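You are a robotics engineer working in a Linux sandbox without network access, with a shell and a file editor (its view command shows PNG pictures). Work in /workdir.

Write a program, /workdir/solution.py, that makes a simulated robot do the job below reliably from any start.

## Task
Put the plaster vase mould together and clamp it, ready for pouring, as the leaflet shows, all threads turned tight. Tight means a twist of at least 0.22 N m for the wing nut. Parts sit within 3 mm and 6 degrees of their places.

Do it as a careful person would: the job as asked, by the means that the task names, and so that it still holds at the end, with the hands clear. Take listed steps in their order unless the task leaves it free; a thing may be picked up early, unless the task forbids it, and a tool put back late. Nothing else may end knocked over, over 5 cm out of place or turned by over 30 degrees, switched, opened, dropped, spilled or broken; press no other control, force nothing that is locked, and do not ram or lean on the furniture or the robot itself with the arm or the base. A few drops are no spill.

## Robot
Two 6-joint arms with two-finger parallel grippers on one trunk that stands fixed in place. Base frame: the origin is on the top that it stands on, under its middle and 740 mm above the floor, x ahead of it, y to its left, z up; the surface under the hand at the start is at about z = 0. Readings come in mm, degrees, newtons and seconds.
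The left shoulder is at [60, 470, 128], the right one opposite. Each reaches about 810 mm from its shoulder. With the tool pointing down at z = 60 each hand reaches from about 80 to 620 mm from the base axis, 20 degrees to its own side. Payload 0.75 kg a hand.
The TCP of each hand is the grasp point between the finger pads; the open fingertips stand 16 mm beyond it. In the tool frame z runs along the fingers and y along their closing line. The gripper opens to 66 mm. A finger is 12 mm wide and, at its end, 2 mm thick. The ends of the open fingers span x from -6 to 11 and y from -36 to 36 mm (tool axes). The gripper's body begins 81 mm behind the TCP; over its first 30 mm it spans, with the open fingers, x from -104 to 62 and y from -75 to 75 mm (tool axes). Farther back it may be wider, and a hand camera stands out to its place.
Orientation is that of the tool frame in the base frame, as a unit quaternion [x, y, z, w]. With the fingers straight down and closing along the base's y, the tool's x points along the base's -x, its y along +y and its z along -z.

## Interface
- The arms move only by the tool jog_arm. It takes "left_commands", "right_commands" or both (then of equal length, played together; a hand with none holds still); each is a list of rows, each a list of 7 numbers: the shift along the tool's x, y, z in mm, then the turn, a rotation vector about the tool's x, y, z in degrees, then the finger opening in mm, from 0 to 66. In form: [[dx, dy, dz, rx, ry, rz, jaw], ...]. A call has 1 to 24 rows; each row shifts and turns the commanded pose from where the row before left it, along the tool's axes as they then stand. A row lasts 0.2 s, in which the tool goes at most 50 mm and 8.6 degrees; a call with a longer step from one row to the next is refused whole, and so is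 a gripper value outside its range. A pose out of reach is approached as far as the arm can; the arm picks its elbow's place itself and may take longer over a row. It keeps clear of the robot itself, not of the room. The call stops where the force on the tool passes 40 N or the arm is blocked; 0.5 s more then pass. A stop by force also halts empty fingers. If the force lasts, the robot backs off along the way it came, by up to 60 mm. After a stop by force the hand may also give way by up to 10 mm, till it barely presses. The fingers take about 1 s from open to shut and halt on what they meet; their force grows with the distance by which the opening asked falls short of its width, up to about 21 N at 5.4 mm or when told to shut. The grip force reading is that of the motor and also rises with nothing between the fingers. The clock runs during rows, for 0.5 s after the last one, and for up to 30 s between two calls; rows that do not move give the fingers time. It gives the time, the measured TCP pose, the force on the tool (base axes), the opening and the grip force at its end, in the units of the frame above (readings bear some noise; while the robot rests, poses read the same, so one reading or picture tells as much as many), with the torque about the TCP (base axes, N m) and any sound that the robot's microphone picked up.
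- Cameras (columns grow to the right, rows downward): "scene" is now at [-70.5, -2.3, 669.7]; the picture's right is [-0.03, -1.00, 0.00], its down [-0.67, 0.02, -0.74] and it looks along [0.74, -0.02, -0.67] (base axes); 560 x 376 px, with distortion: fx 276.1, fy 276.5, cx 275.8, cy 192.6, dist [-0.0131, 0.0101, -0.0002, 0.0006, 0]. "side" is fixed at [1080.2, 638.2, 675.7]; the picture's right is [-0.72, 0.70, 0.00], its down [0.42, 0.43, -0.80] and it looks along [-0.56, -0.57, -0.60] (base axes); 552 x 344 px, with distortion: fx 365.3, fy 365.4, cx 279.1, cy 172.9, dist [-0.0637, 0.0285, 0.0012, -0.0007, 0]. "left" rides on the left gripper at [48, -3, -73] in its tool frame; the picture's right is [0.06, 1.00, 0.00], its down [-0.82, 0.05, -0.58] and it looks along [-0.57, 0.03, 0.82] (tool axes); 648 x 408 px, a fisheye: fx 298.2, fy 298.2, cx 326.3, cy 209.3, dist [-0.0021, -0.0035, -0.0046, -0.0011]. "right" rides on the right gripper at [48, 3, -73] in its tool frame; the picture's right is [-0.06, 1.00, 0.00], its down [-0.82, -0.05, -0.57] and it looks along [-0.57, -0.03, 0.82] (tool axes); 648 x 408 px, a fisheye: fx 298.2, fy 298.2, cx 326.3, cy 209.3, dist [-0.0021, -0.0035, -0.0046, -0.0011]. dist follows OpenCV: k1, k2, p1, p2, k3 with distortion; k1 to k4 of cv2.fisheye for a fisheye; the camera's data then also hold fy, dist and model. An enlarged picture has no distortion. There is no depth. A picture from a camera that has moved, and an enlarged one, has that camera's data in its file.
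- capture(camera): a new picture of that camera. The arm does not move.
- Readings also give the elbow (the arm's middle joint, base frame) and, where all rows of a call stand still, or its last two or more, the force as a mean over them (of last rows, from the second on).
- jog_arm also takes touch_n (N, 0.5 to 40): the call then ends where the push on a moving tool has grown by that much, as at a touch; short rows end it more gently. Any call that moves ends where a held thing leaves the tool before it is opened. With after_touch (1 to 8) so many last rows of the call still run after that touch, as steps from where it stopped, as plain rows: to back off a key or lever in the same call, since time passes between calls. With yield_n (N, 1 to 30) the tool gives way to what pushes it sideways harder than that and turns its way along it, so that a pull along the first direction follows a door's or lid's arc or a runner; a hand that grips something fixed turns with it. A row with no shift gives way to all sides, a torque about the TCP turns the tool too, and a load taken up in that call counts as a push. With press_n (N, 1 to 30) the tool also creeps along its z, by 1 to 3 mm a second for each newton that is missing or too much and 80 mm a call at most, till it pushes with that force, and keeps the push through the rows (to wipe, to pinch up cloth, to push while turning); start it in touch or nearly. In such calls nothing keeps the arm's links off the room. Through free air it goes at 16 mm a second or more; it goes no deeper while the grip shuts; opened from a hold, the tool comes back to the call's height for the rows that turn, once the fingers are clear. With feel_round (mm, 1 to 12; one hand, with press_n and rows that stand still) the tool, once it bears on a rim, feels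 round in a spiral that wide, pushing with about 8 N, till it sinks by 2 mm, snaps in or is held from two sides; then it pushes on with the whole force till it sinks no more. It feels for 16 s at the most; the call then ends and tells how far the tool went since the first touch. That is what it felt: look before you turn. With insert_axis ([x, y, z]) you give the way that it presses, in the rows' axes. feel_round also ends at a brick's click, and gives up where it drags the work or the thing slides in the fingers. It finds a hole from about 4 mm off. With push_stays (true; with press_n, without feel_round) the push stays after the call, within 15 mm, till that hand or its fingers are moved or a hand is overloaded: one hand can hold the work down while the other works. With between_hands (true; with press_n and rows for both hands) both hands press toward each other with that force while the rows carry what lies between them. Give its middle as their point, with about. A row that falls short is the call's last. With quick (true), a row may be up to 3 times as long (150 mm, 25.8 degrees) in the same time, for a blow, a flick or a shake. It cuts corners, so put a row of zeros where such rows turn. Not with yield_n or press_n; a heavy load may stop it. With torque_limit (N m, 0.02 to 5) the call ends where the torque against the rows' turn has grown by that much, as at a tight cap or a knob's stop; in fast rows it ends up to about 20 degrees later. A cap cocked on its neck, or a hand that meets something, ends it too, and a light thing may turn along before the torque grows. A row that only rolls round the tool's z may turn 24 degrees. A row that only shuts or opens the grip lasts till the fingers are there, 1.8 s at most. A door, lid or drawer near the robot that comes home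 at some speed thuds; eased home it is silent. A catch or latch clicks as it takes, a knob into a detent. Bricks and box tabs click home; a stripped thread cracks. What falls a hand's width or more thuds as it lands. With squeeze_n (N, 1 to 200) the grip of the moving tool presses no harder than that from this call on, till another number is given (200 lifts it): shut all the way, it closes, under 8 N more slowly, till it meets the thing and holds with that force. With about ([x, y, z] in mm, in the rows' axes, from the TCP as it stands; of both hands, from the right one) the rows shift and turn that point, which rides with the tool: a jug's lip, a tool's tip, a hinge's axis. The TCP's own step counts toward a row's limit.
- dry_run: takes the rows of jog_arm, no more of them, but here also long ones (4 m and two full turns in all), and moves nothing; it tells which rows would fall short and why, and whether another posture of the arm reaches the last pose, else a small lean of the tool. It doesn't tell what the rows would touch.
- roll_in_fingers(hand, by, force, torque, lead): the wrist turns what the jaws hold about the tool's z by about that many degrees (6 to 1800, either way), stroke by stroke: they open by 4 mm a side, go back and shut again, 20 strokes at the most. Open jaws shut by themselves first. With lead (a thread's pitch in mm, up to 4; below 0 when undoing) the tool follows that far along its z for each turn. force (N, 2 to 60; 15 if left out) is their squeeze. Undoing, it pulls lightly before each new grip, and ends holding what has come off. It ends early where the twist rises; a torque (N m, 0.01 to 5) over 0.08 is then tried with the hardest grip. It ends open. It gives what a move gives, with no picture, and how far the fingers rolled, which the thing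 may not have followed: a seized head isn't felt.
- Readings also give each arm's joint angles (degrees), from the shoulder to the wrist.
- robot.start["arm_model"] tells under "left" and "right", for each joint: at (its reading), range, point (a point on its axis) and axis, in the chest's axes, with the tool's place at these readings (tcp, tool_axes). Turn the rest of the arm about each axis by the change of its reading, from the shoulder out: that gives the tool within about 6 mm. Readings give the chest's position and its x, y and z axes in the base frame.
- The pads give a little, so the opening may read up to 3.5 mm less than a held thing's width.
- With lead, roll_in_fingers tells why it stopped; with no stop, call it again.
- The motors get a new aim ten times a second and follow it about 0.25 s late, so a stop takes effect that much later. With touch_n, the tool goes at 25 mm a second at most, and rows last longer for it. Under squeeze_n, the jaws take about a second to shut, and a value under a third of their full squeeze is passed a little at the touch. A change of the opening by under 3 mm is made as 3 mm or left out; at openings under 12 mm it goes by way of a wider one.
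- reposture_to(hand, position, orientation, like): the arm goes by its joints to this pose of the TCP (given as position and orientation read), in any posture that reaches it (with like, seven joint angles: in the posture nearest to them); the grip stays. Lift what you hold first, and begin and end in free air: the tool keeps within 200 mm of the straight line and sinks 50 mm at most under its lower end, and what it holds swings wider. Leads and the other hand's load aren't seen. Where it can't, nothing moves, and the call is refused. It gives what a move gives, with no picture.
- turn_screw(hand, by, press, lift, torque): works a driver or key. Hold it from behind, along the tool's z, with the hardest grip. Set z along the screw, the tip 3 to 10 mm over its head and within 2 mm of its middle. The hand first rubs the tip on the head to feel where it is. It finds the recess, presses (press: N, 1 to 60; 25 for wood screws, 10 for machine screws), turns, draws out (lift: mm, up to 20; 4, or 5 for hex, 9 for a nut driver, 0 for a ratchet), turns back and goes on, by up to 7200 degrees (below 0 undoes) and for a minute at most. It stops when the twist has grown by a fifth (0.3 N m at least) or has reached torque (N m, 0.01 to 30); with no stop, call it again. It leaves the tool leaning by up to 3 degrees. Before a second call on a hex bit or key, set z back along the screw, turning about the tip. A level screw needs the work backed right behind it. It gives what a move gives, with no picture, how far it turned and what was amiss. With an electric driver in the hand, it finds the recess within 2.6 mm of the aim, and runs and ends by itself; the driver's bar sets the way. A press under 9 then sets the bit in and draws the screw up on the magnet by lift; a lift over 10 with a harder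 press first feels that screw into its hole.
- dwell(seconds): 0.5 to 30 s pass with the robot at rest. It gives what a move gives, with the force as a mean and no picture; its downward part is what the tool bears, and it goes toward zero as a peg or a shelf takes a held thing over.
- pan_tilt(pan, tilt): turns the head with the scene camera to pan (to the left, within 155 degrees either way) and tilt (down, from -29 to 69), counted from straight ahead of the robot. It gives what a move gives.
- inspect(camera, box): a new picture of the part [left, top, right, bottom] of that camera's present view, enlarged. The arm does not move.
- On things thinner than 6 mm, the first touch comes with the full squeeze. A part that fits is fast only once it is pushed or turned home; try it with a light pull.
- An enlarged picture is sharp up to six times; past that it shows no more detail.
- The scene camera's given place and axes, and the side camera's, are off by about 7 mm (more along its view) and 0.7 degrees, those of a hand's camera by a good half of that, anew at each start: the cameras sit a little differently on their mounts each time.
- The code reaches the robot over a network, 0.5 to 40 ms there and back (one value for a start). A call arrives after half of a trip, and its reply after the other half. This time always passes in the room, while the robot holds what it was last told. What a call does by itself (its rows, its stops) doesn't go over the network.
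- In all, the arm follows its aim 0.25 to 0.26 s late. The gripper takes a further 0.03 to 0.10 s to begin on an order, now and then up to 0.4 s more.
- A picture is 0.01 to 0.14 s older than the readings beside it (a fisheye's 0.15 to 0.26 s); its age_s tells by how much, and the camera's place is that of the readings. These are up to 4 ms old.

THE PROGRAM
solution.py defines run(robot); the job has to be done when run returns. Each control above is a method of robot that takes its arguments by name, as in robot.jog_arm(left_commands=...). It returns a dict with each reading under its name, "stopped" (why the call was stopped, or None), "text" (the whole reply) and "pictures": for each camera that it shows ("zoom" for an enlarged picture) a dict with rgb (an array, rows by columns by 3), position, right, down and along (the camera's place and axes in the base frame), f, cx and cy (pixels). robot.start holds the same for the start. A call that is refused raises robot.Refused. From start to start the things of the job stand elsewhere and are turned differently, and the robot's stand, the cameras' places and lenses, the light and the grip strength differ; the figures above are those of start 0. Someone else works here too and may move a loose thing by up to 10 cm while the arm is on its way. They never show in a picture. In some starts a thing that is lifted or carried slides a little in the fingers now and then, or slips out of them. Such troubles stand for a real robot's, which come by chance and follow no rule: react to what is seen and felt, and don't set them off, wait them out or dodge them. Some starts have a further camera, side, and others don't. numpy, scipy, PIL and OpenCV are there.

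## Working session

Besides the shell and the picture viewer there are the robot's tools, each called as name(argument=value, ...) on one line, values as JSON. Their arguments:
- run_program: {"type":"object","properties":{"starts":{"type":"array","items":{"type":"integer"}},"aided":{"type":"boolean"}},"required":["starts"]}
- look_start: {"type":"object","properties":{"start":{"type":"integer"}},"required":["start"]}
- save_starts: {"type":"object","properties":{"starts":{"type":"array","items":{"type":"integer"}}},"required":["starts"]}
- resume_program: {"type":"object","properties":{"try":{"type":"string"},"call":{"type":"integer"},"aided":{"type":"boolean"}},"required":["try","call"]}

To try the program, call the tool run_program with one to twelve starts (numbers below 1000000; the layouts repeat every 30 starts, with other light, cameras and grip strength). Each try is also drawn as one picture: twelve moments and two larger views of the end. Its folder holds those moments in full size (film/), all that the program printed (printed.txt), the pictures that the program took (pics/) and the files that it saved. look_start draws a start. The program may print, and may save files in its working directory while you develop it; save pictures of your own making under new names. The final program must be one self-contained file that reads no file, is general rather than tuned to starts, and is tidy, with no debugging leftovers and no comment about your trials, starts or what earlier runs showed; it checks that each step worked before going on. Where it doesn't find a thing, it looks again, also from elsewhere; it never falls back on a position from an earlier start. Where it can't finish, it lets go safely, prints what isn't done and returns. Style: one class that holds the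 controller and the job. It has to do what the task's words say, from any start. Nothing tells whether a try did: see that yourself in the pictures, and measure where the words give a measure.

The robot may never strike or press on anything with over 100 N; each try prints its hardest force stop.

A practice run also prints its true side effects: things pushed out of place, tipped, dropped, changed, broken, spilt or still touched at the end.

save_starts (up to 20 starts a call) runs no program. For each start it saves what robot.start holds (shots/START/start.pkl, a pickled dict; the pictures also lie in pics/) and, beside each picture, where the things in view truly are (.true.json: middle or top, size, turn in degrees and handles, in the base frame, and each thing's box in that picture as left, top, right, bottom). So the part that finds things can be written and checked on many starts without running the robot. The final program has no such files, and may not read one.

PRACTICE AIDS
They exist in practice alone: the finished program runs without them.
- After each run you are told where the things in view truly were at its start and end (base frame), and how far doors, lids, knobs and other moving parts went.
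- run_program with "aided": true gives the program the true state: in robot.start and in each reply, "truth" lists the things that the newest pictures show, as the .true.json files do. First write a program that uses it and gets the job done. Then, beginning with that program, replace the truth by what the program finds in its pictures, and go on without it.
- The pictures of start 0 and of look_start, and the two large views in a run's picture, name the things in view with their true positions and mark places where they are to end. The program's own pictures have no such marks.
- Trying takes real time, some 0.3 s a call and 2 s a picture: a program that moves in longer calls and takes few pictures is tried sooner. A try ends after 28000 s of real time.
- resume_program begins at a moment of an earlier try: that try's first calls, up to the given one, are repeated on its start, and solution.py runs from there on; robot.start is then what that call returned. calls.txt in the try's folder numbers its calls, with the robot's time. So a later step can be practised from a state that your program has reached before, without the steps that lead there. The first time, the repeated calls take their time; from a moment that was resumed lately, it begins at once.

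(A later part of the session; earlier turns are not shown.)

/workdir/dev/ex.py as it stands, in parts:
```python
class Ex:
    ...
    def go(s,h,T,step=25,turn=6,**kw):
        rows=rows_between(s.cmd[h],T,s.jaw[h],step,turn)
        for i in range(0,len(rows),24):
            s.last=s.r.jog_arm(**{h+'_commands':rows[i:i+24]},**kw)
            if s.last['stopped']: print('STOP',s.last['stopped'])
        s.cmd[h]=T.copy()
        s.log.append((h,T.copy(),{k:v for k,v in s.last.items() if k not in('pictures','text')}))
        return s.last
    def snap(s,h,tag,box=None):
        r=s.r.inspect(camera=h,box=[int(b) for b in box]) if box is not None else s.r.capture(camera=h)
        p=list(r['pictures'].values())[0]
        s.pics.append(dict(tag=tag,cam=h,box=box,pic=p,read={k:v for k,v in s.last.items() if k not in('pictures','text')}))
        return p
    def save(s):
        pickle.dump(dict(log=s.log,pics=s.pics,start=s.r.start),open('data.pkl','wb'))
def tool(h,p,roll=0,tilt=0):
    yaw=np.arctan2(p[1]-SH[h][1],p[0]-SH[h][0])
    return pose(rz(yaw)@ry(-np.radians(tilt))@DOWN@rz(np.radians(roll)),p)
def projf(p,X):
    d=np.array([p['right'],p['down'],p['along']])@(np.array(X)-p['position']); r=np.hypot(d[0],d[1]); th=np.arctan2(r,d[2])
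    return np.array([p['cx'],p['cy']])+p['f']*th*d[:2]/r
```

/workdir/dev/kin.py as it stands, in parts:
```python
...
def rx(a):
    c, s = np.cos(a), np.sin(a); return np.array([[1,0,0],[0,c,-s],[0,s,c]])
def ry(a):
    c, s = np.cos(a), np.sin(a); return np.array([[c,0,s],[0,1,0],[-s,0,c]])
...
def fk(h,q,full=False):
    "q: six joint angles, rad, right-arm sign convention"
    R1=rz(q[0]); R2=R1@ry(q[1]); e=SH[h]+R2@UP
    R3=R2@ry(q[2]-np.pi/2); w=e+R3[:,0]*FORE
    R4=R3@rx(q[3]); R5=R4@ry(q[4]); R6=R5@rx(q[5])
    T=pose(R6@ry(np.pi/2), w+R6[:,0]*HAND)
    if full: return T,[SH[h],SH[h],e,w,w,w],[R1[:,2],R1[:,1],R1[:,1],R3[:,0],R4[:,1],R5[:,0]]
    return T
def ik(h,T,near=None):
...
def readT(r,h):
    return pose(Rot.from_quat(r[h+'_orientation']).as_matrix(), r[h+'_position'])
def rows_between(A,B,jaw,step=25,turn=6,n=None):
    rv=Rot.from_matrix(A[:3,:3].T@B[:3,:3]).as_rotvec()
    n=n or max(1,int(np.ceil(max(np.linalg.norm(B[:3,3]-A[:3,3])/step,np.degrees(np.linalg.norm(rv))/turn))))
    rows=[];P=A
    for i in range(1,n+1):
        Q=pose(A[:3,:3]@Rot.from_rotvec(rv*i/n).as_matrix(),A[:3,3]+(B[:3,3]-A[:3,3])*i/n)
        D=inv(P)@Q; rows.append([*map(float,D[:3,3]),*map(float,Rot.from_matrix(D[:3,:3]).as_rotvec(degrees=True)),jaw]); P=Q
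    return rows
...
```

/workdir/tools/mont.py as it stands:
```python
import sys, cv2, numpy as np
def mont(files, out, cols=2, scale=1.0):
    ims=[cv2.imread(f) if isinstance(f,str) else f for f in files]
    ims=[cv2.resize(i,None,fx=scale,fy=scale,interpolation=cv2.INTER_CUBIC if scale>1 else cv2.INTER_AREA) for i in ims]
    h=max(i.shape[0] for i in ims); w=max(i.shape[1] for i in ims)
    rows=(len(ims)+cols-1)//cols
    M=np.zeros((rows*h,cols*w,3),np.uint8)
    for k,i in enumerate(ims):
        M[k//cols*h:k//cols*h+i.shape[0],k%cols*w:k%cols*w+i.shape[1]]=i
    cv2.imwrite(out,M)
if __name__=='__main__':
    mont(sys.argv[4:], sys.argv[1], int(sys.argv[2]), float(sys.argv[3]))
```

```bash
cd /workdir; cat > /tmp/a.py <<'E'
import re,numpy as np,glob
L=open(sorted(glob.glob('runs/*/printed.txt'))[-1]).read().splitlines()
for j in '0124':
    rows=[[np.array(x.replace(',',' ').split(),float) for x in re.findall(r'\[(.*?)\]',l)] for l in L if l[0]==j]
    k=int(j)
    print('J',j); print(' cmd',' '.join('%5.2f'%r[0][k] for r in rows)); print(' q  ',' '.join('%5.2f'%r[1][k] for r in rows)); print(' tau',' '.join('%5.2f'%r[2][k] for r in rows))
    if j=='0':
        for k in (1,2): print(' q%d '%k,' '.join('%5.2f'%r[1][k] for r in rows))
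print('\n'.join(l for l in L if l[0] in 'ABC'))
E
python3 /tmp/a.py
```

```text
J 0
 cmd  0.12  0.24  0.36  0.48  0.60  0.72  0.84  0.96  0.84  0.72  0.60  0.48  0.36  0.24  0.12  0.00 -0.12 -0.24 -0.36 -0.48 -0.60 -0.72 -0.60 -0.48 -0.36 -0.24 -0.12  0.00
 q   -0.35 -0.14  0.07  0.22  0.43  0.56  0.57  0.59  0.61  0.61  0.59  0.58  0.57  0.49  0.43  0.24  0.02 -0.03 -0.16 -0.21 -0.45 -0.65 -0.65 -0.65 -0.64 -0.64 -0.55 -0.47
 tau -0.20 -0.53 -0.52 -0.39 -0.18 -0.22 -0.34 -0.11 -0.26 -0.05 -0.24  0.23  0.44  0.09  0.13  0.07  0.06  0.01  0.11  0.37  0.18  0.24  0.45  0.05 -0.36 -0.15 -0.18 -0.76
 q1   1.56  1.45  1.40  1.38  1.24  1.13  1.01  1.01  0.93  0.93  0.93  0.94  0.93  0.95  0.94  0.94  0.94  0.92  0.95  0.93  0.88  0.87  0.87  0.82  0.83  0.83  0.82  0.91
 q2  -1.60 -1.50 -1.45 -1.46 -1.29 -1.05 -1.01 -1.04 -0.95 -0.95 -0.97 -1.01 -1.00 -1.02 -1.02 -1.06 -1.11 -1.06 -1.12 -1.09 -1.04 -1.04 -1.04 -0.99 -1.01 -1.01 -1.01 -1.11
J 1
 cmd  0.25  0.50  0.75  1.00  1.25  1.50  1.75  2.00  1.75  1.50  1.25  1.00  0.75  0.50  0.25  0.00 -0.25 -0.50 -0.75 -1.00 -1.25 -1.50 -1.25 -1.00 -0.75 -0.50 -0.25  0.00
 q    0.85  0.83  0.82  0.87  1.58  1.73  1.81  2.08  2.16  2.16  2.13  2.13  2.10  2.05  2.03  1.13  1.08  0.82  0.58  0.26  0.34 -0.09 -0.02 -0.13 -0.08 -0.00 -0.05 -0.06
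 tau  0.20  0.41 -0.75 -0.65  0.91  0.23 -1.25  0.05 -0.39  0.27  0.84  0.39  1.38  1.38  1.77 -0.32  0.42  0.52  0.96  0.25  1.03  0.85 -0.23  0.18 -0.74  0.08 -0.62 -1.36
J 2
 cmd  0.25  0.50  0.75  1.00  1.25  1.50  1.75  2.00  1.75  1.50  1.25  1.00  0.75  0.50  0.25  0.00 -0.25 -0.50 -0.75 -1.00 -1.25 -1.50 -1.25 -1.00 -0.75 -0.50 -0.25  0.00
 q   -0.95 -0.86 -0.41 -0.39 -0.24  0.37  0.66  0.84  0.80  0.61  0.50  0.40  0.12 -0.58 -0.65 -0.94 -1.05 -1.24 -1.44 -2.11 -2.28 -2.24 -2.21 -2.30 -2.24 -1.86 -1.87 -1.25
 tau  0.74 -1.55 -0.85  0.27 -1.58 -1.63 -0.67 -1.83  1.65  3.11  2.34  1.36  2.56  3.39  1.14  2.67  1.81  3.11  2.35  2.52  1.01  2.03  0.23 -0.94 -0.61 -1.75 -1.12 -1.24
J 4
 cmd  0.15  0.30  0.45  0.60  0.75  0.90  1.05  1.20  1.05  0.90  0.75  0.60  0.45  0.30  0.15  0.00 -0.15 -0.30 -0.45 -0.60 -0.75 -0.90 -0.75 -0.60 -0.45 -0.30 -0.15  0.00
 q    1.60  1.82  1.81  2.16  2.12  2.61  2.60  2.58  2.57  2.57  2.56  2.56  2.12  2.10  2.10  2.10  1.47  1.62  1.74  1.41  1.32  1.29  1.31  1.32  1.33  1.33  1.90  1.89
 tau -1.04 -0.16 -0.12  0.25 -0.98  0.38 -0.73 -0.82 -0.45 -0.36 -0.30  0.26 -0.49 -0.14 -0.03  1.05 -0.73  0.19  1.44  0.40  0.29  0.72  0.56  0.22 -0.28 -1.16  0.24  0.26
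A [-0.11  0.54 -1.07  0.02  2.09 -0.77] [0.36 0.8  2.66 0.17 1.47 0.06] [-1.4 -2.   1.6]
A [ 0.06  0.88 -0.96 -0.12  1.56 -0.42] [ 0.29  0.19 -1.06  0.07 -0.93 -0.01] [-0.7 -0.5 -1.5]
A [ 0.05  0.65 -0.98 -0.05  2.03 -0.44] [-0.24  0.52  0.48 -0.05  0.13  0.04] [-2.1 -1.3  0.3]
A [ 0.1   1.03 -1.1   0.02  1.63 -0.56] [-0.01 -0.63 -2.9   0.14 -1.76  0.12] [-0.8  0.4 -1.9]
A [-0.07  0.9  -0.95 -0.05  1.75 -0.57] [ 0.1   0.35 -0.59 -0.05 -0.56 -0.08] [-0.8 -1.5 -1.7]
A [-0.09  0.77 -0.97  0.13  1.73 -0.62] [-0.49  0.46 -1.52 -0.23 -1.44 -0.01] [-1.  -1.  -0.6]
A [-0.22  0.81 -1.11  0.17  1.93 -0.53] [-0.22  0.96  2.11 -0.04  0.99 -0.02] [-0.6 -1.7 -0.2]
A [-0.21  1.   -1.01  0.02  1.93 -0.5 ] [-0.46  0.08 -1.12 -0.12 -0.91  0.02] [-0.6 -2.3 -2.1]
A [-0.08  0.92 -0.88  0.02  1.88 -0.59] [-0.01  1.26  0.5  -0.   -0.31 -0.03] [-1.5 -1.8 -2.2]
A [-0.3   0.77 -0.94  0.24  1.66 -0.85] [ 0.07 -0.19 -2.01  0.12 -1.33 -0.  ] [-0.2 -1.9 -0.8]
B [-0.1   0.51 -0.78 -0.02  1.72 -0.6 ] [-0.05  0.67  1.16 -0.14  0.42  0.  ] [-1.4 -2.   0.3]
B [-0.01  0.43 -0.79  0.03  1.55 -0.41] [ 0.39  0.16 -0.55  0.28 -0.41  0.07] [-1.4 -1.   0.9]
B [-0.03  0.29 -0.64 -0.16  1.72 -0.5 ] [-0.52  0.52  0.15 -0.15 -0.1   0.04] [-2.  -2.4  1.2]
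B [-0.06  0.24 -0.61  0.06  1.31 -0.57] [-0.13 -0.56 -1.67  0.02 -0.88 -0.01] [-1.3 -1.2  1.4]
B [-0.24  0.51 -0.83  0.02  1.51 -0.64] [-0.09 -0.21 -1.17  0.02 -0.72  0.01] [-0.1 -2.2  0.5]
B [-0.29  0.32 -0.65  0.2   1.7  -0.83] [-0.51  0.24 -0.03 -0.21 -0.08 -0.06] [-1.5 -2.9  1. ]
B [ 0.04  0.43 -0.63 -0.05  1.54 -0.45] [-0.07  0.26 -1.08  0.03 -0.88  0.01] [-2.  -1.3  0.1]
B [-0.02  0.4  -0.71  0.03  1.5  -0.53] [-0.35  0.62  0.84 -0.08  0.25  0.01] [-1.5 -1.2  0.7]
B [-0.2   0.23 -0.5   0.21  1.29 -0.63] [-0.11  0.08 -1.9  -0.05 -1.38 -0.05] [-1.3 -1.9  0.9]
B [-0.16 -0.09 -0.42 -0.05  1.5  -0.66] [0.31 0.45 1.57 0.08 0.84 0.01] [-1.9 -3.1  2.9]
C [-0.16  0.3  -0.38  0.02  1.64 -0.56] [ 0.11  1.22  2.1   0.09  0.83 -0.  ] [-2.5 -3.2 -0.2]
C [-0.27  0.4  -0.33  0.24  1.42 -0.71] [-0.08  0.99  0.21  0.05 -0.4  -0.02] [-2.  -2.9 -1.2]
C [-0.04  0.29 -0.75 -0.01  1.55 -0.54] [-0.25 -0.14 -0.92 -0.16 -0.61  0.09] [-1.4 -1.4  1.8]
C [-0.16  0.09 -0.45  0.14  1.52 -0.47] [0.37 0.2  0.71 0.13 0.45 0.06] [-2.2 -2.5  1.7]
C [-0.27  0.34 -0.84  0.17  1.76 -0.8 ] [ 0.1   0.15 -1.3   0.09 -0.98 -0.05] [-1.  -2.5  1.8]
C [-0.04  0.41 -0.71  0.06  1.61 -0.44] [-0.24  0.9   0.82 -0.09  0.07 -0.02] [-1.8 -1.4  0.7]
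C [-0.1   0.31 -0.75  0.06  1.38 -0.61] [ 0.16 -0.52 -2.15  0.01 -1.25  0.06] [-0.8 -1.2  1.6]
C [-0.21  0.1  -0.53  0.06  1.37 -0.73] [ 0.02 -0.18 -0.51  0.05 -0.32 -0.02] [-1.1 -2.5  2. ]
C [-0.21  0.55 -1.    0.05  2.12 -0.61] [ 0.19 -0.1  -0.55  0.1  -0.3  -0.04] [-1.4 -2.7  1.2]
C [-0.18  0.24 -0.27  0.13  1.2  -0.71] [-0.23  0.77 -0.03 -0.06 -0.41 -0.05] [-1.8 -2.4 -0.3]
```

```bash
cd /workdir; mkdir -p src; cat > src/10_geom.py <<'E'
# ---------------------------------------------------------------- frames (mm, radians, 4 x 4 poses)

def rot(axis, angle):
    """Rotation matrix about an axis, given as 'x', 'y', 'z' or a unit vector."""
    if isinstance(axis, str):
        axis = np.eye(3)["xyz".index(axis)]
    return cv2.Rodrigues(np.asarray(axis, float) * angle)[0]


def pose(R=None, p=(0, 0, 0)):
    T = np.eye(4)
    T[:3, 3] = p
    if R is not None:
        T[:3, :3] = R
    return T


def inv(T):
    return pose(T[:3, :3].T, -T[:3, :3].T @ T[:3, 3])


def apply(T, points):
    return np.asarray(points, float) @ T[:3, :3].T + T[:3, 3]


def unit(v):
    return v / np.maximum(norm(v, axis=-1, keepdims=True), 1e-9)


def rotvec(R):
    return Rotation.from_matrix(R).as_rotvec()


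def nudged(T, d):
    """T shifted by d[:3] and turned about its own origin by d[3:], both in the outer axes."""
    return pose(cv2.Rodrigues(np.asarray(d[3:], float))[0] @ T[:3, :3], T[:3, 3] + d[:3])


def offset(T, origin):
    """The nudge that takes origin to T."""
    return np.r_[T[:3, 3] - origin[:3, 3], rotvec(T[:3, :3] @ origin[:3, :3].T)]


def shifted(T, shift):
    return pose(T[:3, :3], T[:3, 3] + shift)


def raised(T, height):
    return shifted(T, UP * height)


def yawed(angle, p=(0, 0, 0)):
    return pose(rot("z", angle), p)


def yaw_of(T):
    return np.arctan2(T[1, 0], T[0, 0])


def lean_of(T):
    """Angle between the pose's z and the vertical."""
    return np.arccos(np.clip(T[2, 2], -1, 1))


def wrapped(angle, period=2 * np.pi):
    return (angle + period / 2) % period - period / 2

E
cat > src/00_head.py <<'E'
"""Puts the plaster vase mould together and clamps it, as the leaflet shows."""
from types import SimpleNamespace as Record

import cv2
import numpy as np
from numpy import radians as rad
from numpy.linalg import norm
from scipy.spatial.transform import Rotation

UP = np.array([0.0, 0.0, 1.0])


E
cat > src/20_mesh.py <<'E'

# ---------------------------------------------------------------- meshes

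def loft(rings, caps=True):
    """Triangles that join equally long, anticlockwise rings of points, from the bottom up."""
    rings = np.asarray(rings, float)
    count, n = rings.shape[:2]
    faces = []
    for k in range(count - 1):
        for i in range(n):
            a, b = k * n + i, k * n + (i + 1) % n
            faces += [(a, b, b + n), (a, b + n, a + n)]
    for i in range(n // 2 - 1 if caps else 0):
        j, top = n - 1 - i, (count - 1) * n
        faces += [(i, j, i + 1), (i + 1, j, j - 1), (top + i, top + i + 1, top + j), (top + i + 1, top + j - 1, top + j)]
    return rings.reshape(-1, 3), np.array(faces)


def arc(radius, z, angles):
    return np.c_[radius * np.cos(angles), radius * np.sin(angles), np.full(len(angles), z)]


def lathe(profile, n=32, at=(0, 0, 0), caps=True):
    """Body of revolution from (radius, z) pairs."""
    angles = np.arange(n) * 2 * np.pi / n
    return loft([arc(r, z, angles) + at for r, z in profile], caps)


def prism(outline, bottom, top):
    return loft([[(x, y, z) for x, y in outline] for z in (bottom, top)])


def block(low, high):
    return prism([(low[0], low[1]), (high[0], low[1]), (high[0], high[1]), (low[0], high[1])], low[2], high[2])


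def placed(T, piece):
    return apply(T, piece[0]), piece[1]


def mesh(*pieces, plain=()):
    """Joins pieces to a mesh that knows its edges. Pieces in plain hide things but give no edges to fit."""
    every = [*pieces, *plain]
    starts = np.cumsum([0] + [len(points) for points, _ in every])
    points = np.vstack([points for points, _ in every])
    faces = np.vstack([faces + start for (_, faces), start in zip(every, starts)])
    corners = points[faces]
    normals = unit(np.cross(corners[:, 1] - corners[:, 0], corners[:, 2] - corners[:, 0]))
    beside = {}
    for k, face in enumerate(faces.tolist()):
        for a, b in zip(face, face[1:] + face[:1]):
            if a < starts[len(pieces)]:
                beside.setdefault((min(a, b), max(a, b)), []).append(k)
    edges = np.array(list(beside), int).reshape(-1, 2)
    pairs = np.array([(k[0], k[-1]) for k in beside.values()], int).reshape(-1, 2)
    bend = np.sum(normals[pairs[:, 0]] * normals[pairs[:, 1]], axis=1)
    sharp = (bend < np.cos(rad(35))) | (pairs[:, 0] == pairs[:, 1])
    middle = (points.min(0) + points.max(0)) / 2
    return Record(points=points, faces=faces, normals=normals, edges=edges, pairs=pairs, sharp=sharp,
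                  middle=middle, radius=norm(points - middle, axis=1).max())

E
cat > src/40_vision.py <<'E'

# ---------------------------------------------------------------- pictures

def view_of(picture):
    """A picture with its camera: pose (camera to base frame), lens and a log image for finding edges."""
    axes = np.c_[picture["right"], picture["down"], picture["along"]]
    u, _, v = np.linalg.svd(axes)
    rgb = np.asarray(picture["rgb"], np.float32)
    smooth = cv2.GaussianBlur(rgb, (0, 0), 0.8)
    return Record(pose=pose(u @ v, picture["position"]), rgb=smooth, log=np.log(smooth + 20),
                  size=np.array(rgb.shape[1::-1]), f=np.array([picture["f"], picture.get("fy", picture["f"])]),
                  centre=np.array([picture["cx"], picture["cy"]]), model=picture.get("model"),
                  dist=picture.get("dist"), masks={})


def project(view, points):
    """Pixels of points in the base frame."""
    p = apply(inv(view.pose), points)
    if view.model == "fisheye":
        r = np.maximum(norm(p[..., :2], axis=-1), 1e-9)
        t = np.arctan2(r, p[..., 2])
        flat = p[..., :2] * (t * np.polyval([*view.dist[::-1], 1], np.minimum(t, 1.3) ** 2) / r)[..., None]
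    else:
        flat = p[..., :2] / np.maximum(p[..., 2:], 1.0)
        if view.model == "radial":
            r2 = np.minimum(np.sum(flat ** 2, axis=-1, keepdims=True), 2.0)
            flat = flat * (1 + view.dist[0] * r2 + view.dist[1] * r2 ** 2)
    return flat * view.f + view.centre


def on_plane(view, pixels, z):
    """Where the rays through pixels of an undistorted view meet the height z."""
    flat = (np.asarray(pixels, float) - view.centre) / view.f
    rays = np.concatenate([flat, np.ones_like(flat[..., :1])], axis=-1) @ view.pose[:3, :3].T
    return view.pose[:3, 3] + rays * (z - view.pose[2, 3]) / np.minimum(rays[..., 2:], -1e-3)


def in_view(view, pixels, margin=2):
    return np.all((pixels >= margin) & (pixels <= view.size - 1 - margin), axis=-1)


def sample(image, pixels):
    """Bilinear values of an image at a two-dimensional array of pixels."""
    return cv2.remap(image, pixels.astype(np.float32), None, cv2.INTER_LINEAR, borderMode=cv2.BORDER_REPLICATE)


def hidden(eye, points, bodies, slack=1.0):
    """Which points are hidden from the eye by bodies, a list of (mesh, pose)."""
    rays = points - eye
    reach = norm(rays, axis=1)
    rays = (rays / reach[:, None]).astype(np.float32)
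    result = np.zeros(len(points), bool)
    for body, T in bodies:
        middle = apply(T, body.middle) - eye
        near = np.flatnonzero(~result & (norm(np.cross(rays, middle), axis=1) < body.radius))
        if not len(near):
            continue
        corners = (apply(T, body.points) - eye)[body.faces]
        normals = body.normals @ T[:3, :3].T
        height = np.sum(normals * corners[:, 0], axis=1)
        front = height < 0
        corners, normals, height = corners[front], normals[front], height[front]
        inside = np.ones((len(near), len(corners)), bool)
        for i in range(3):
            inside &= rays[near] @ np.cross(corners[:, i], corners[:, i - 2]).T.astype(np.float32) <= 0
        ray, face = np.nonzero(inside)
        depth = height[face] / np.minimum(np.sum(rays[near[ray]] * normals[face], axis=1), -1e-9)
        result[near[ray[depth < reach[near[ray]] - slack]]] = True
    return result


def edge_points(view, body, T, others=(), count=260):
    """Evenly spread points on the edges that show: (points, their edges' directions, whether on the outline)."""
    eye = view.pose[:3, 3]
    facing = np.sum(body.normals * (apply(inv(T), eye) - body.points[body.faces[:, 0]]), axis=1) > 0
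    a, b = facing[body.pairs].T
    chosen = np.flatnonzero((a != b) | (body.sharp & a))
    ends = body.points[body.edges[chosen]]
    pixels = np.clip(project(view, apply(T, ends)), -0.3 * view.size, 1.3 * view.size)
    run = np.r_[0, np.cumsum(norm(pixels[:, 1] - pixels[:, 0], axis=1) + 1e-6)]
    spots = np.arange(0.5, count) * run[-1] / count
    k = np.searchsorted(run, spots) - 1
    part = ((spots - run[k]) / (run[k + 1] - run[k]))[:, None]
    points = ends[k, 0] * (1 - part) + ends[k, 1] * part
    along = unit(ends[k, 1] - ends[k, 0])
    world = apply(T, points)
    keep = in_view(view, project(view, world), 4) & (apply(inv(view.pose), world)[:, 2] > 10)
    keep[keep] = ~hidden(eye, world[keep], [(body, T), *others], 2.5)
    return Record(points=points[keep], along=along[keep], outline=(a != b)[chosen][k][keep],
                  edge=chosen[k][keep], part=part[keep], share=keep.mean())


def edge_frames(view, T, found):
    """Pixels of edge points and the unit normals of their edges in the picture."""
    pixels = project(view, apply(T, found.points))
    tangents = unit(project(view, apply(T, found.points + 0.2 * found.along)) - pixels)
    return pixels, np.c_[-tangents[:, 1], tangents[:, 0]]


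def nearest_steps(view, pixels, normals, span):
    """For each pixel: the distance along its normal to the likeliest step in colour, and a weight for it."""
    steps = np.arange(-span - 2, span + 3)
    line = pixels[:, None] + steps[None, :, None] * normals[:, None]
    side = np.c_[normals[:, 1], -normals[:, 0]][:, None]
    profile = sum(sample(view.log, line + k * side) for k in (-2, -1, 0, 1, 2)) / 5
    slope = norm(profile[:, 2:] - profile[:, :-2], axis=2)
    left, mid, right = slope[:, :-2], slope[:, 1:-1], slope[:, 2:]
    strength = np.where((mid >= left) & (mid > right), mid, 0)
    merit = strength / (strength + 0.15) * np.exp(-(steps[2:-2] / span) ** 2)
    best = (np.arange(len(pixels)), merit.argmax(1))
    fine = 0.5 * (left - right)[best] / np.minimum((left - 2 * mid + right)[best], -1e-6)
    return steps[2:-2][best[1]] + np.clip(fine, -0.5, 0.5), np.clip((strength[best] - 0.02) / 0.1, 0, 1)


def pixel_motion(view, T, points, normals):
    """How far each edge point moves along its normal for each component of a nudge of T."""
    world = apply(T, points)
    here = project(view, world)
    pull = np.stack([np.sum((project(view, world + 0.1 * e) - here) * normals, axis=1) / 0.1 for e in np.eye(3)], 1)
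    return np.c_[pull, np.cross(world - T[:3, 3], pull)]


def fit(views, body, T, spread, others=(), spans=(12, 8, 5, 3, 2), prior=None, count=260):
    """Moves the pose T until the body's edges lie on those in the views.

    spread is how far (mm, radians) the six parts of a nudge may be expected to take the pose from prior.
    Gives the pose, the share of visible edge that was matched, and the share of edge that is visible.
    """
    prior = T if prior is None else prior
    stiffness = np.diag(1 / np.asarray(spread, float) ** 2)
    result = Record(pose=T, score=0.0, share=0.0, certainty=stiffness)
    for span in spans:
        rows, gaps, weights, shares = [], [], [], []
        for view in views:
            found = edge_points(view, body, T, [*others, *getattr(view, "blockers", ())], count)
            if len(found.points) > 8:
                pixels, normals = edge_frames(view, T, found)
                gap, weight = nearest_steps(view, pixels, normals, span)
                rows.append(pixel_motion(view, T, found.points, normals))
                gaps.append(gap)
                weights.append(weight)
                shares.append(found.share)
        if not rows:
            return Record(pose=T, score=0.0, share=0.0, certainty=stiffness)
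        J, gap, weight = np.vstack(rows), np.concatenate(gaps), np.concatenate(weights)
        step, away = np.zeros(6), offset(T, prior)
        for scale in np.geomspace(span, max(span / 4, 0.7), 6):
            w = weight / (1 + ((gap - J @ step) / scale) ** 2) ** 2 / (3 * max(scale, 1.0) ** 2) * 260 / count
            certainty = J.T @ (J * w[:, None]) + stiffness
            step = np.linalg.solve(certainty, J.T @ (w * gap) - stiffness @ away)
        T = nudged(T, step)
        score = np.mean(np.sqrt(weight) * np.exp(-((gap - J @ step) / 1.5) ** 2))
        result = Record(pose=T, score=score, share=max(shares), certainty=certainty)
    return result

E
cat > tools/lib.py <<'E'
import glob, pickle, sys, json, os
sys.path.insert(0,'/workdir/tools')
from mont import mont
_src=''.join(open(f).read() for f in sorted(glob.glob('/workdir/src/*.py')))
open('/tmp/_lib_src.py','w').write(_src)
exec(compile(_src,'/tmp/_lib_src.py','exec'))
np.set_printoptions(precision=2, suppress=True, linewidth=200)
def draw(view, items, img=None, scale=1, others=()):
    im=cv2.resize(np.clip(view.rgb,0,255).astype(np.uint8)[...,::-1].copy(),None,fx=scale,fy=scale,interpolation=cv2.INTER_CUBIC) if img is None else img
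    for k,(b,T) in enumerate(items):
        e=edge_points(view,b,T,[*others,*getattr(view,'blockers',())],500)
        for p,o in zip(project(view,apply(T,e.points)),e.outline):
            cv2.circle(im,tuple(int(round(((x+.5)*scale-.5)*16)) for x in p),12,(0,255,0) if o else (255,0,255),-1,cv2.LINE_AA,4)
    return im
def calib(make, P, names, obs, iters=8, spread=(30,30,30,.2,.2,.2), span=4, verbose=True):
    "joint fit of shape parameters and a pose per observation; obs: list of [view, T]"
    for it in range(iters):
        m=make(P); dm=[]
        for n in names:
            Q=dict(P); Q[n]+=0.05; dm.append((make(Q).points-m.points)/0.05)
        N=len(names); H=np.zeros((N+6*len(obs),)*2); g=np.zeros(len(H)); sc=[]
        for k,o in enumerate(obs):
            v,T=o[:2]
            e=edge_points(v,m,T,getattr(v,'blockers',()),900); px,nr=edge_frames(v,T,e); gap,w=nearest_steps(v,px,nr,span)
            J=pixel_motion(v,T,e.points,nr); ed=m.edges[e.edge]
            S=np.stack([np.sum(((d[ed[:,0]]*(1-e.part)+d[ed[:,1]]*e.part)@T[:3,:3].T)*J[:,:3],1) for d in dm],1)
            sc.append(np.mean(np.sqrt(w)*np.exp(-(gap/1.5)**2)))
            w=w/(1+(gap/(span/2.5))**2)**2
            A=np.c_[S,J]; ix=np.r_[np.arange(N),N+6*k+np.arange(6)]
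            H[np.ix_(ix,ix)]+=A.T@(A*w[:,None]); g[ix]+=A.T@(w*gap)
        H+=np.diag(np.r_[np.ones(N)*3,np.tile(1/np.array(spread)**2,len(obs))])
        d=np.linalg.solve(H,g)
        for n,x in zip(names,d): P[n]+=x
        for k,o in enumerate(obs): o[1]=nudged(o[1],d[N+6*k:N+6*k+6])
    if verbose: print({n:round(float(P[n]),2) for n in names}, np.round(sc,2))
    return P
def rectify(view,T,u0,u1,v0,v1,s=6,grid=10):
    "picture of the plane z=0 of frame T"
    u,v=np.meshgrid(np.arange(u0,u1,1/s),np.arange(v1,v0,-1/s))
    im=np.clip(sample(view.rgb,project(view,apply(T,np.dstack([u,v,0*u])))),0,255).astype(np.uint8)[...,::-1].copy()
    for x in np.arange(np.ceil(u0/grid)*grid,u1,grid):
        for y in np.arange(np.ceil(v0/grid)*grid,v1,grid):
            cv2.drawMarker(im,(int((x-u0)*s),int((v1-y)*s)),(0,0,255) if x==0 or y==0 else (255,0,0),0,5,1)
    return im
E
cat > /tmp/a.py <<'E'
import sys; sys.path.insert(0,'/workdir/tools')
from lib import *
def zp(run,n):
    p=json.load(open(f'runs/{run}/pics/{n:03d}_zoom.json')); p['rgb']=cv2.imread(f'runs/{run}/pics/{n:03d}_zoom.png')[...,::-1]; return view_of(p)
def make(P):
    g=P.get
    pcs=[block((-100,-65,0),(100,65,g('plate'))), lathe([(g('R'),g('plate')),(g('R'),g('H')-g('ch')),(g('R')-g('ch'),g('H'))],48), lathe([(g('br'),g('H')),(g('br2'),g('H')+g('bh'))],24)]
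    for k in range(4):
        for s in (-1,1):
            a=rad(45+90*k+s*g('sa')); pcs.append(lathe([(g('s0'),g('H')),(g('s1'),g('H')+g('sh'))],12,(g('sr')*np.cos(a),g('sr')*np.sin(a),0)))
    for s in (-1,1):
        pcs.append(lathe([(g('rr'),g('plate')),(g('rr'),g('rh'))],16,(s*g('rx'),0,0))); pcs.append(lathe([(g('tr'),g('rh')),(g('tr'),g('top')-1),(g('tr')-.8,g('top'))],16,(s*g('rx'),0,0)))
    return mesh(*pcs)
P=dict(plate=8,R=50,H=22,ch=.8,br=13,br2=12.5,bh=2,sa=22.5,s0=4.5,s1=3,sh=6,sr=38,rr=6.5,rh=120,rx=75,tr=4,top=138)
if __name__=='__main__':
    T0=yawed(rad(-169),(413,-26,12))
    vs=[zp('004_start0',6),zp('004_start0',8)]
    obs=[]
    for v in vs:
        r=fit([v],make(P),T0,(10,10,10,.02,.02,.03),spans=(20,14,10,8,5,3)); obs.append([v,r.pose]); print(r.score,offset(r.pose,T0))
    calib(make,P,[n for n in P if n not in('ch','top')],obs,span=6,spread=(1,1,1,.002,.002,.01))
    calib(make,P,[n for n in P if n not in('ch','top')],obs,span=3,spread=(1,1,1,.002,.002,.01))
    mont([draw(v,[(make(P),T)],scale=1.5) for v,T in obs],'view/a.png',2)
E
cp /tmp/a.py dev/cal_base.py; python3 dev/cal_base.py
```

```text
0.5983319983892608 [ 5.82 13.75 -0.19 -0.01  0.01 -0.02]
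0.6085411081779877 [-10.81   8.3    5.88   0.01   0.     0.01]
{'plate': 6.01, 'R': 51.46, 'H': 23.72, 'br': 9.55, 'br2': 13.3, 'bh': 3.41, 'sa': 22.97, 's0': 4.24, 's1': 0.23, 'sh': 3.3, 'sr': 38.62, 'rr': 6.52, 'rh': 120.81, 'rx': 78.03, 'tr': 4.16} [0.69 0.79]
{'plate': 5.8, 'R': 51.49, 'H': 23.94, 'br': 9.18, 'br2': 13.29, 'bh': 3.17, 'sa': 23.06, 's0': 4.61, 's1': 0.03, 'sh': 2.8, 'sr': 38.87, 'rr': 6.62, 'rh': 121.26, 'rx': 78.02, 'tr': 4.2} [0.75 0.8 ]
```

View /workdir/view/a.png

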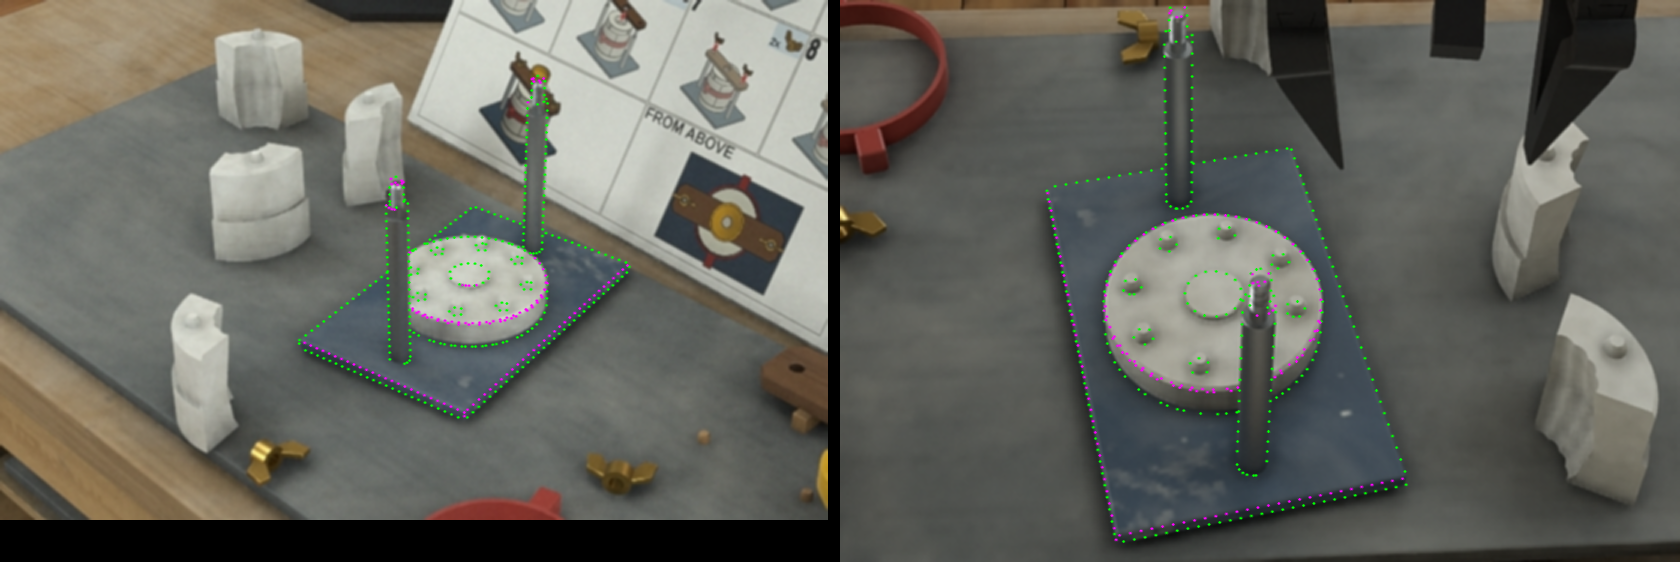

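```bash
cd /workdir; cat >> dev/ex.py <<'E'
def mount(robot,h):
    p=robot.start['pictures'][h]; return inv(readT(robot.start,h))@pose(np.c_[p['right'],p['down'],p['along']],p['position'])
def boxof(C,X,half):
    p=dict(right=C[:3,0],down=C[:3,1],along=C[:3,2],position=C[:3,3],cx=326.3,cy=209.3,f=298.2)
    c=projf(p,X); w=np.arctan(half/np.linalg.norm(np.array(X)-C[:3,3]))*298+10
    return c,np.clip([c[0]-w,c[1]-w,c[0]+w,c[1]+w],0,[648,408,648,408])
def okq(q):
    return q is not None and abs(q[5])<2.9 and abs(q[3])<1.5 and 0.3<q[4]<2.1 and q[2]>0.33 and q[1]<1.15
def shoot(e,h,tag,X,half):
    e.last=e.r.dwell(seconds=0.8)
    c,b=boxof(readT(e.last,h)@mount(e.r,h),X,half); e.snap(h,tag,b)
def order(h,Ts):
    Q=[ik(h,T) for T in Ts]; idx=sorted(range(len(Ts)),key=lambda i:Q[i][5]); return [Ts[i] for i in idx]
def jgo(e,h,T):
    q0=ik(h,e.cmd[h]); q1=ik(h,T); A=e.cmd[h].copy(); n=int(max(np.abs(q1-q0).max()/0.09,np.linalg.norm(T[:3,3]-A[:3,3])/20))+1; rows=[]; P=A
    for i in range(1,n+1):
        Q=fk(h,q0+(q1-q0)*i/n); Q[2,3]=max(Q[2,3],min(A[2,3],T[2,3])); rows+=rows_between(P,Q,e.jaw[h],40,8); P=Q
    for i in range(0,len(rows),24):
        e.last=e.r.jog_arm(**{h+'_commands':rows[i:i+24]})
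        if e.last['stopped']: print('STOP',e.last['stopped'])
    e.cmd[h]=T.copy(); e.log.append((h,T.copy(),{k:v for k,v in e.last.items() if k not in('pictures','text')}))
E
cat dev/kin.py dev/ex.py > solution.py; cat >> solution.py <<'E'
def run(robot):
    e=Ex(robot); rng=np.random.default_rng(1)
    th=robot.start['truth']; th=th['things'] if isinstance(th,dict) else th
    B=np.array([t for t in th if t['name']=='mould base'][0]['centre'],float); B[2]=60
    try:
      for h,o,sg in (('right','left',-1),('left','right',1)):
        jgo(e,o,tool(o,[380,-sg*420,260]))
        jgo(e,h,tool(h,[430,sg*300,200]))
        for j in (66,40,20,0):
            e.jaw[h]=j; e.go(h,e.cmd[h]); e.last=robot.dwell(seconds=1); e.snap(h,f'fing{j}',[190,90,460,360])
        e.jaw[h]=66; M=mount(robot,h); Ts=[]
        while len(Ts)<22:
            T=tool(h,[rng.uniform(340,560),B[1]+sg*rng.uniform(-20,330),rng.uniform(185,260)],rng.uniform(-165,165),rng.uniform(-15,35)); T=T@pose(rx(rng.normal()*.15)@ry(rng.normal()*.1))
            if not okq(ik(h,T)): continue
            c,b=boxof(T@M,B,100)
            if abs(c[0]-326)<90 and 70<c[1]<260: Ts.append(T)
        for T in order(h,Ts):
            jgo(e,h,T); shoot(e,h,'base',B,125)
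    finally:
        e.save()
E
```

```text
(no output)
```

run_program(starts=[0,3,15], aided=true)

```text
start 0: the program ran to its end; ended at 192 s after 162 calls; force stops 0; side effects: none; picture: runs/009_start0/film.png
truly, at the start (base frame, mm): mould base middle [413.0, -26.0, 81.0], turned -169.0 degrees; plaster mould side middle [348.0, -193.0, 50.0], turned -71.0 degrees; plaster mould side middle [460.0, -187.0, 50.0], turned 72.0 degrees; plaster mould side middle [609.0, -62.0, 50.0], turned -32.0 degrees; plaster mould side middle [342.0, -330.0, 50.0], turned -138.0 degrees; mould hoop middle [585.0, 166.0, 20.0], turned 107.0 degrees; plaster mould collar middle [606.0, 372.0, 21.0], turned 30.0 degrees; wooden yoke middle [331.0, 257.0, 29.0], turned 91.0 degrees; slip funnel middle [416.0, 286.0, 39.0], turned 37.0 degrees; wing nut middle [611.0, 8.0, 21.0], turned -176.0 degrees; wing nut middle [473.0, 158.0, 21.0], turned -59.0 degrees; vase mould leaflet middle [166.0, -44.0, 133.0], turned 87.0 degrees; mould ware board middle [460.0, -11.0, 16.0], turned 91.0 degrees
truly, at the end (base frame, mm): mould base middle [413.0, -26.0, 81.0], turned -169.0 degrees; plaster mould side middle [348.0, -193.0, 50.0], turned -71.0 degrees; plaster mould side middle [460.0, -187.0, 50.0], turned 72.0 degrees; plaster mould side middle [609.0, -62.0, 50.0], turned -32.0 degrees; plaster mould side middle [342.0, -330.0, 50.0], turned -138.0 degrees; mould hoop middle [585.0, 166.0, 20.0], turned 107.0 degrees; plaster mould collar middle [606.0, 372.0, 21.0], turned 30.0 degrees; wooden yoke middle [331.0, 257.0, 29.0], turned 91.0 degrees; slip funnel middle [416.0, 286.0, 39.0], turned 37.0 degrees; wing nut middle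 [611.0, 8.0, 21.0], turned -176.0 degrees; wing nut middle [473.0, 158.0, 21.0], turned -59.0 degrees; mould ware board middle [460.0, -11.0, 16.0], turned 91.0 degrees; vase mould leaflet middle [166.0, -44.0, 133.0], turned 87.0 degrees

start 3: the program ran to its end; ended at 194 s after 162 calls; force stops 0; side effects: none; picture: runs/009_start3/film.png
truly, at the start (base frame, mm): mould base middle [425.0, -30.0, 81.0], turned 90.0 degrees; plaster mould side middle [438.0, -204.0, 50.0], turned -167.0 degrees; plaster mould side middle [313.0, -107.0, 50.0], turned 158.0 degrees; plaster mould side middle [324.0, -207.0, 50.0], turned 54.0 degrees; plaster mould side middle [395.0, -422.0, 50.0], turned -99.0 degrees; mould hoop middle [575.0, 173.0, 20.0], turned 138.0 degrees; plaster mould collar middle [526.0, 371.0, 21.0], turned 24.0 degrees; wooden yoke middle [330.0, 240.0, 29.0], turned 90.0 degrees; slip funnel middle [415.0, 315.0, 41.0], turned 90.0 degrees; wing nut middle [627.0, 26.0, 10.0], turned -65.0 degrees; wing nut middle [405.0, 225.0, 23.0], turned 90.0 degrees; vase mould leaflet middle [164.0, -4.0, 133.0], turned 89.0 degrees; mould ware board middle [455.0, -30.0, 16.0], turned 90.0 degrees
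truly, at the end (base frame, mm): mould base middle [425.0, -30.0, 81.0], turned 90.0 degrees; plaster mould side middle [438.0, -204.0, 50.0], turned -167.0 degrees; plaster mould side middle [313.0, -107.0, 50.0], turned 158.0 degrees; plaster mould side middle [324.0, -207.0, 50.0], turned 54.0 degrees; plaster mould side middle [395.0, -422.0, 50.0], turned -99.0 degrees; mould hoop middle [575.0, 173.0, 20.0], turned 138.0 degrees; plaster mould collar middle [526.0, 371.0, 21.0], turned 24.0 degrees; wooden yoke middle [330.0, 240.0, 29.0], turned 90.0 degrees; slip funnel middle [415.0, 315.0, 41.0], turned 90.0 degrees; wing nut middle [627.0, 26.0, 10.0], turned -65.0 degrees; wing nut middle [405.0, 225.0, 23.0], turned 90.0 degrees; mould ware board middle [455.0, -30.0, 16.0], turned 90.0 degrees; vase mould leaflet middle [164.0, -4.0, 133.0], turned 89.0 degrees

start 15: the program ran to its end; ended at 192 s after 162 calls; force stops 0; side effects: none; picture: runs/009_start15/film.png
truly, at the start (base frame, mm): mould base middle [425.0, 20.0, 81.0], turned 90.0 degrees; plaster mould side middle [592.0, 84.0, 50.0], turned 22.0 degrees; plaster mould side middle [498.0, -181.0, 50.0], turned 83.0 degrees; plaster mould side middle [291.0, -284.0, 50.0], turned 96.0 degrees; plaster mould side middle [439.0, -338.0, 50.0], turned 120.0 degrees; mould hoop middle [530.0, 220.0, 20.0], turned 90.0 degrees; plaster mould collar middle [587.0, 375.0, 21.0], turned 108.0 degrees; wooden yoke middle [330.0, 290.0, 29.0], turned 90.0 degrees; slip funnel middle [467.0, 323.0, 39.0], turned 50.0 degrees; wing nut middle [341.0, 428.0, 21.0], turned -93.0 degrees; wing nut middle [316.0, 91.0, 21.0], turned -113.0 degrees; vase mould leaflet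 middle [170.0, 20.0, 133.0], turned 90.0 degrees; mould ware board middle [455.0, 20.0, 16.0], turned 90.0 degrees
truly, at the end (base frame, mm): mould base middle [425.0, 20.0, 81.0], turned 90.0 degrees; plaster mould side middle [592.0, 84.0, 50.0], turned 22.0 degrees; plaster mould side middle [498.0, -181.0, 50.0], turned 83.0 degrees; plaster mould side middle [291.0, -284.0, 50.0], turned 96.0 degrees; plaster mould side middle [439.0, -338.0, 50.0], turned 120.0 degrees; mould hoop middle [530.0, 220.0, 20.0], turned 90.0 degrees; plaster mould collar middle [587.0, 375.0, 21.0], turned 108.0 degrees; wooden yoke middle [330.0, 290.0, 29.0], turned 90.0 degrees; slip funnel middle [467.0, 323.0, 39.0], turned 50.0 degrees; wing nut middle [341.0, 428.0, 21.0], turned -93.0 degrees; wing nut middle [316.0, 91.0, 21.0], turned -113.0 degrees; mould ware board middle [455.0, 20.0, 16.0], turned 90.0 degrees; vase mould leaflet middle [170.0, 20.0, 133.0], turned 90.0 degrees
```

```bash
cd /workdir; ls runs
```

```text
002_start1
004_start0
005_start0
006_start0
007_start0
008_start0
009_start0
009_start15
009_start3
```

```bash
cd /workdir; cat >> src/40_vision.py <<'E'

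def edge_maps(view, blur):
    """For eight directions of the normal: how near each pixel lies to an edge that runs that way."""
    key = ("edges", blur)
    if key not in view.masks:
        gx, gy = (cv2.Sobel(view.log, cv2.CV_32F, *d, scale=0.25) for d in ((1, 0), (0, 1)))
        xx, yy, xy = (gx * gx).sum(2), (gy * gy).sum(2), (gx * gy).sum(2)
        strength = np.clip((np.sqrt(xx + yy) - 0.04) / 0.15, 0, 1)
        angle = 0.5 * np.arctan2(2 * xy, xx - yy)
        disc = cv2.getStructuringElement(cv2.MORPH_ELLIPSE, (blur | 1, blur | 1))
        maps = []
        for k in range(8):
            spread = cv2.GaussianBlur(cv2.dilate(strength * np.cos(angle - k * np.pi / 8) ** 8, disc), (0, 0), blur / 2)
            maps.append(spread - 0.6 * cv2.blur(spread, (8 * blur, 8 * blur)))
        view.masks[key] = np.array(maps)
    return view.masks[key]


def slide(view, body, guesses, reach, others=(), keep=4, blur=5):
    """Slides each guessed pose level over the view by up to reach (mm); the best placings, best first."""
    maps, results = edge_maps(view, blur), []
    for T in guesses:
        found = edge_points(view, body, T, others, 140)
        if len(found.points) < 20:
            continue
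        pixels, normals = edge_frames(view, T, found)
        bins = np.round(np.arctan2(normals[:, 1], normals[:, 0]) * 8 / np.pi).astype(int) % 8
        world = apply(T, found.points)
        motion = np.stack([project(view, world + e) - pixels for e in np.eye(3)[:2]], 1)
        pitch = max(0.7 * blur / norm(motion, axis=2).mean(), reach / 22)
        grid = np.mgrid[-reach:reach + 1e-3:pitch, -reach:reach + 1e-3:pitch].reshape(2, -1).T
        grid = grid[norm(grid, axis=1) <= reach * 1.05]
        spots = np.clip(pixels[:, None] + grid @ motion, 0, view.size - 1).round().astype(int)
        score = maps[bins[:, None], spots[..., 1], spots[..., 0]].mean(0)
        results.append((score.max(), shifted(T, [*grid[score.argmax()], 0])))
    results.sort(key=lambda r: -r[0])
    return [T for _, T in results[:keep]]

E
cat > /tmp/a.py <<'E'
import sys; sys.path.insert(0,'/workdir/tools'); sys.path.insert(0,'/workdir/dev')
from lib import *
from cal_base import make,P
import time
P.update(plate=6,R=51.5,H=24,br=13.3,br2=13,bh=3,sa=23,s0=4.5,s1=3,sh=6,sr=38.5,rr=6.6,rh=121,rx=78,tr=4)
m=make(P); out=[]
for s,T0 in ((0,yawed(rad(-169),(413,-26,12))),(3,yawed(rad(90),(425,-30,12))),(15,yawed(rad(90),(425,20,12)))):
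    d=pickle.load(open(f'runs/009_start{s}/data.pkl','rb'))
    for p in d['pics']:
        if p['tag']!='base': continue
        v=view_of(p['pic']); t=time.time()
        best=None
        for G in slide(v,m,[nudged(T0,np.r_[0,0,dz,0,0,a]) for a in (-.06,0,.06) for dz in (-10,0,10)],35,keep=3,blur=7):
            r=fit([v],m,G,(30,30,30,.1,.1,.1),spans=(20,14,10,8,5,3,2))
            if best is None or r.score>best.score: best=r
        o=offset(best.pose,T0)
        if s==0: print(s,p['cam'],round(best.score,2),o[:3],np.degrees(o[3:]),round(time.time()-t,2))
        out.append([v,best.pose,s,p['cam'],p['read'],T0,best.score])
pickle.dump(out,open('/tmp/baseobs.pkl','wb'))
mont([draw(o[0],[(m,o[1])]) for o in out[::23]],'view/a.png',3,0.8)
E
python3 /tmp/a.py
```

```text
bash:  1510 Killed                     python3 /tmp/a.py
```

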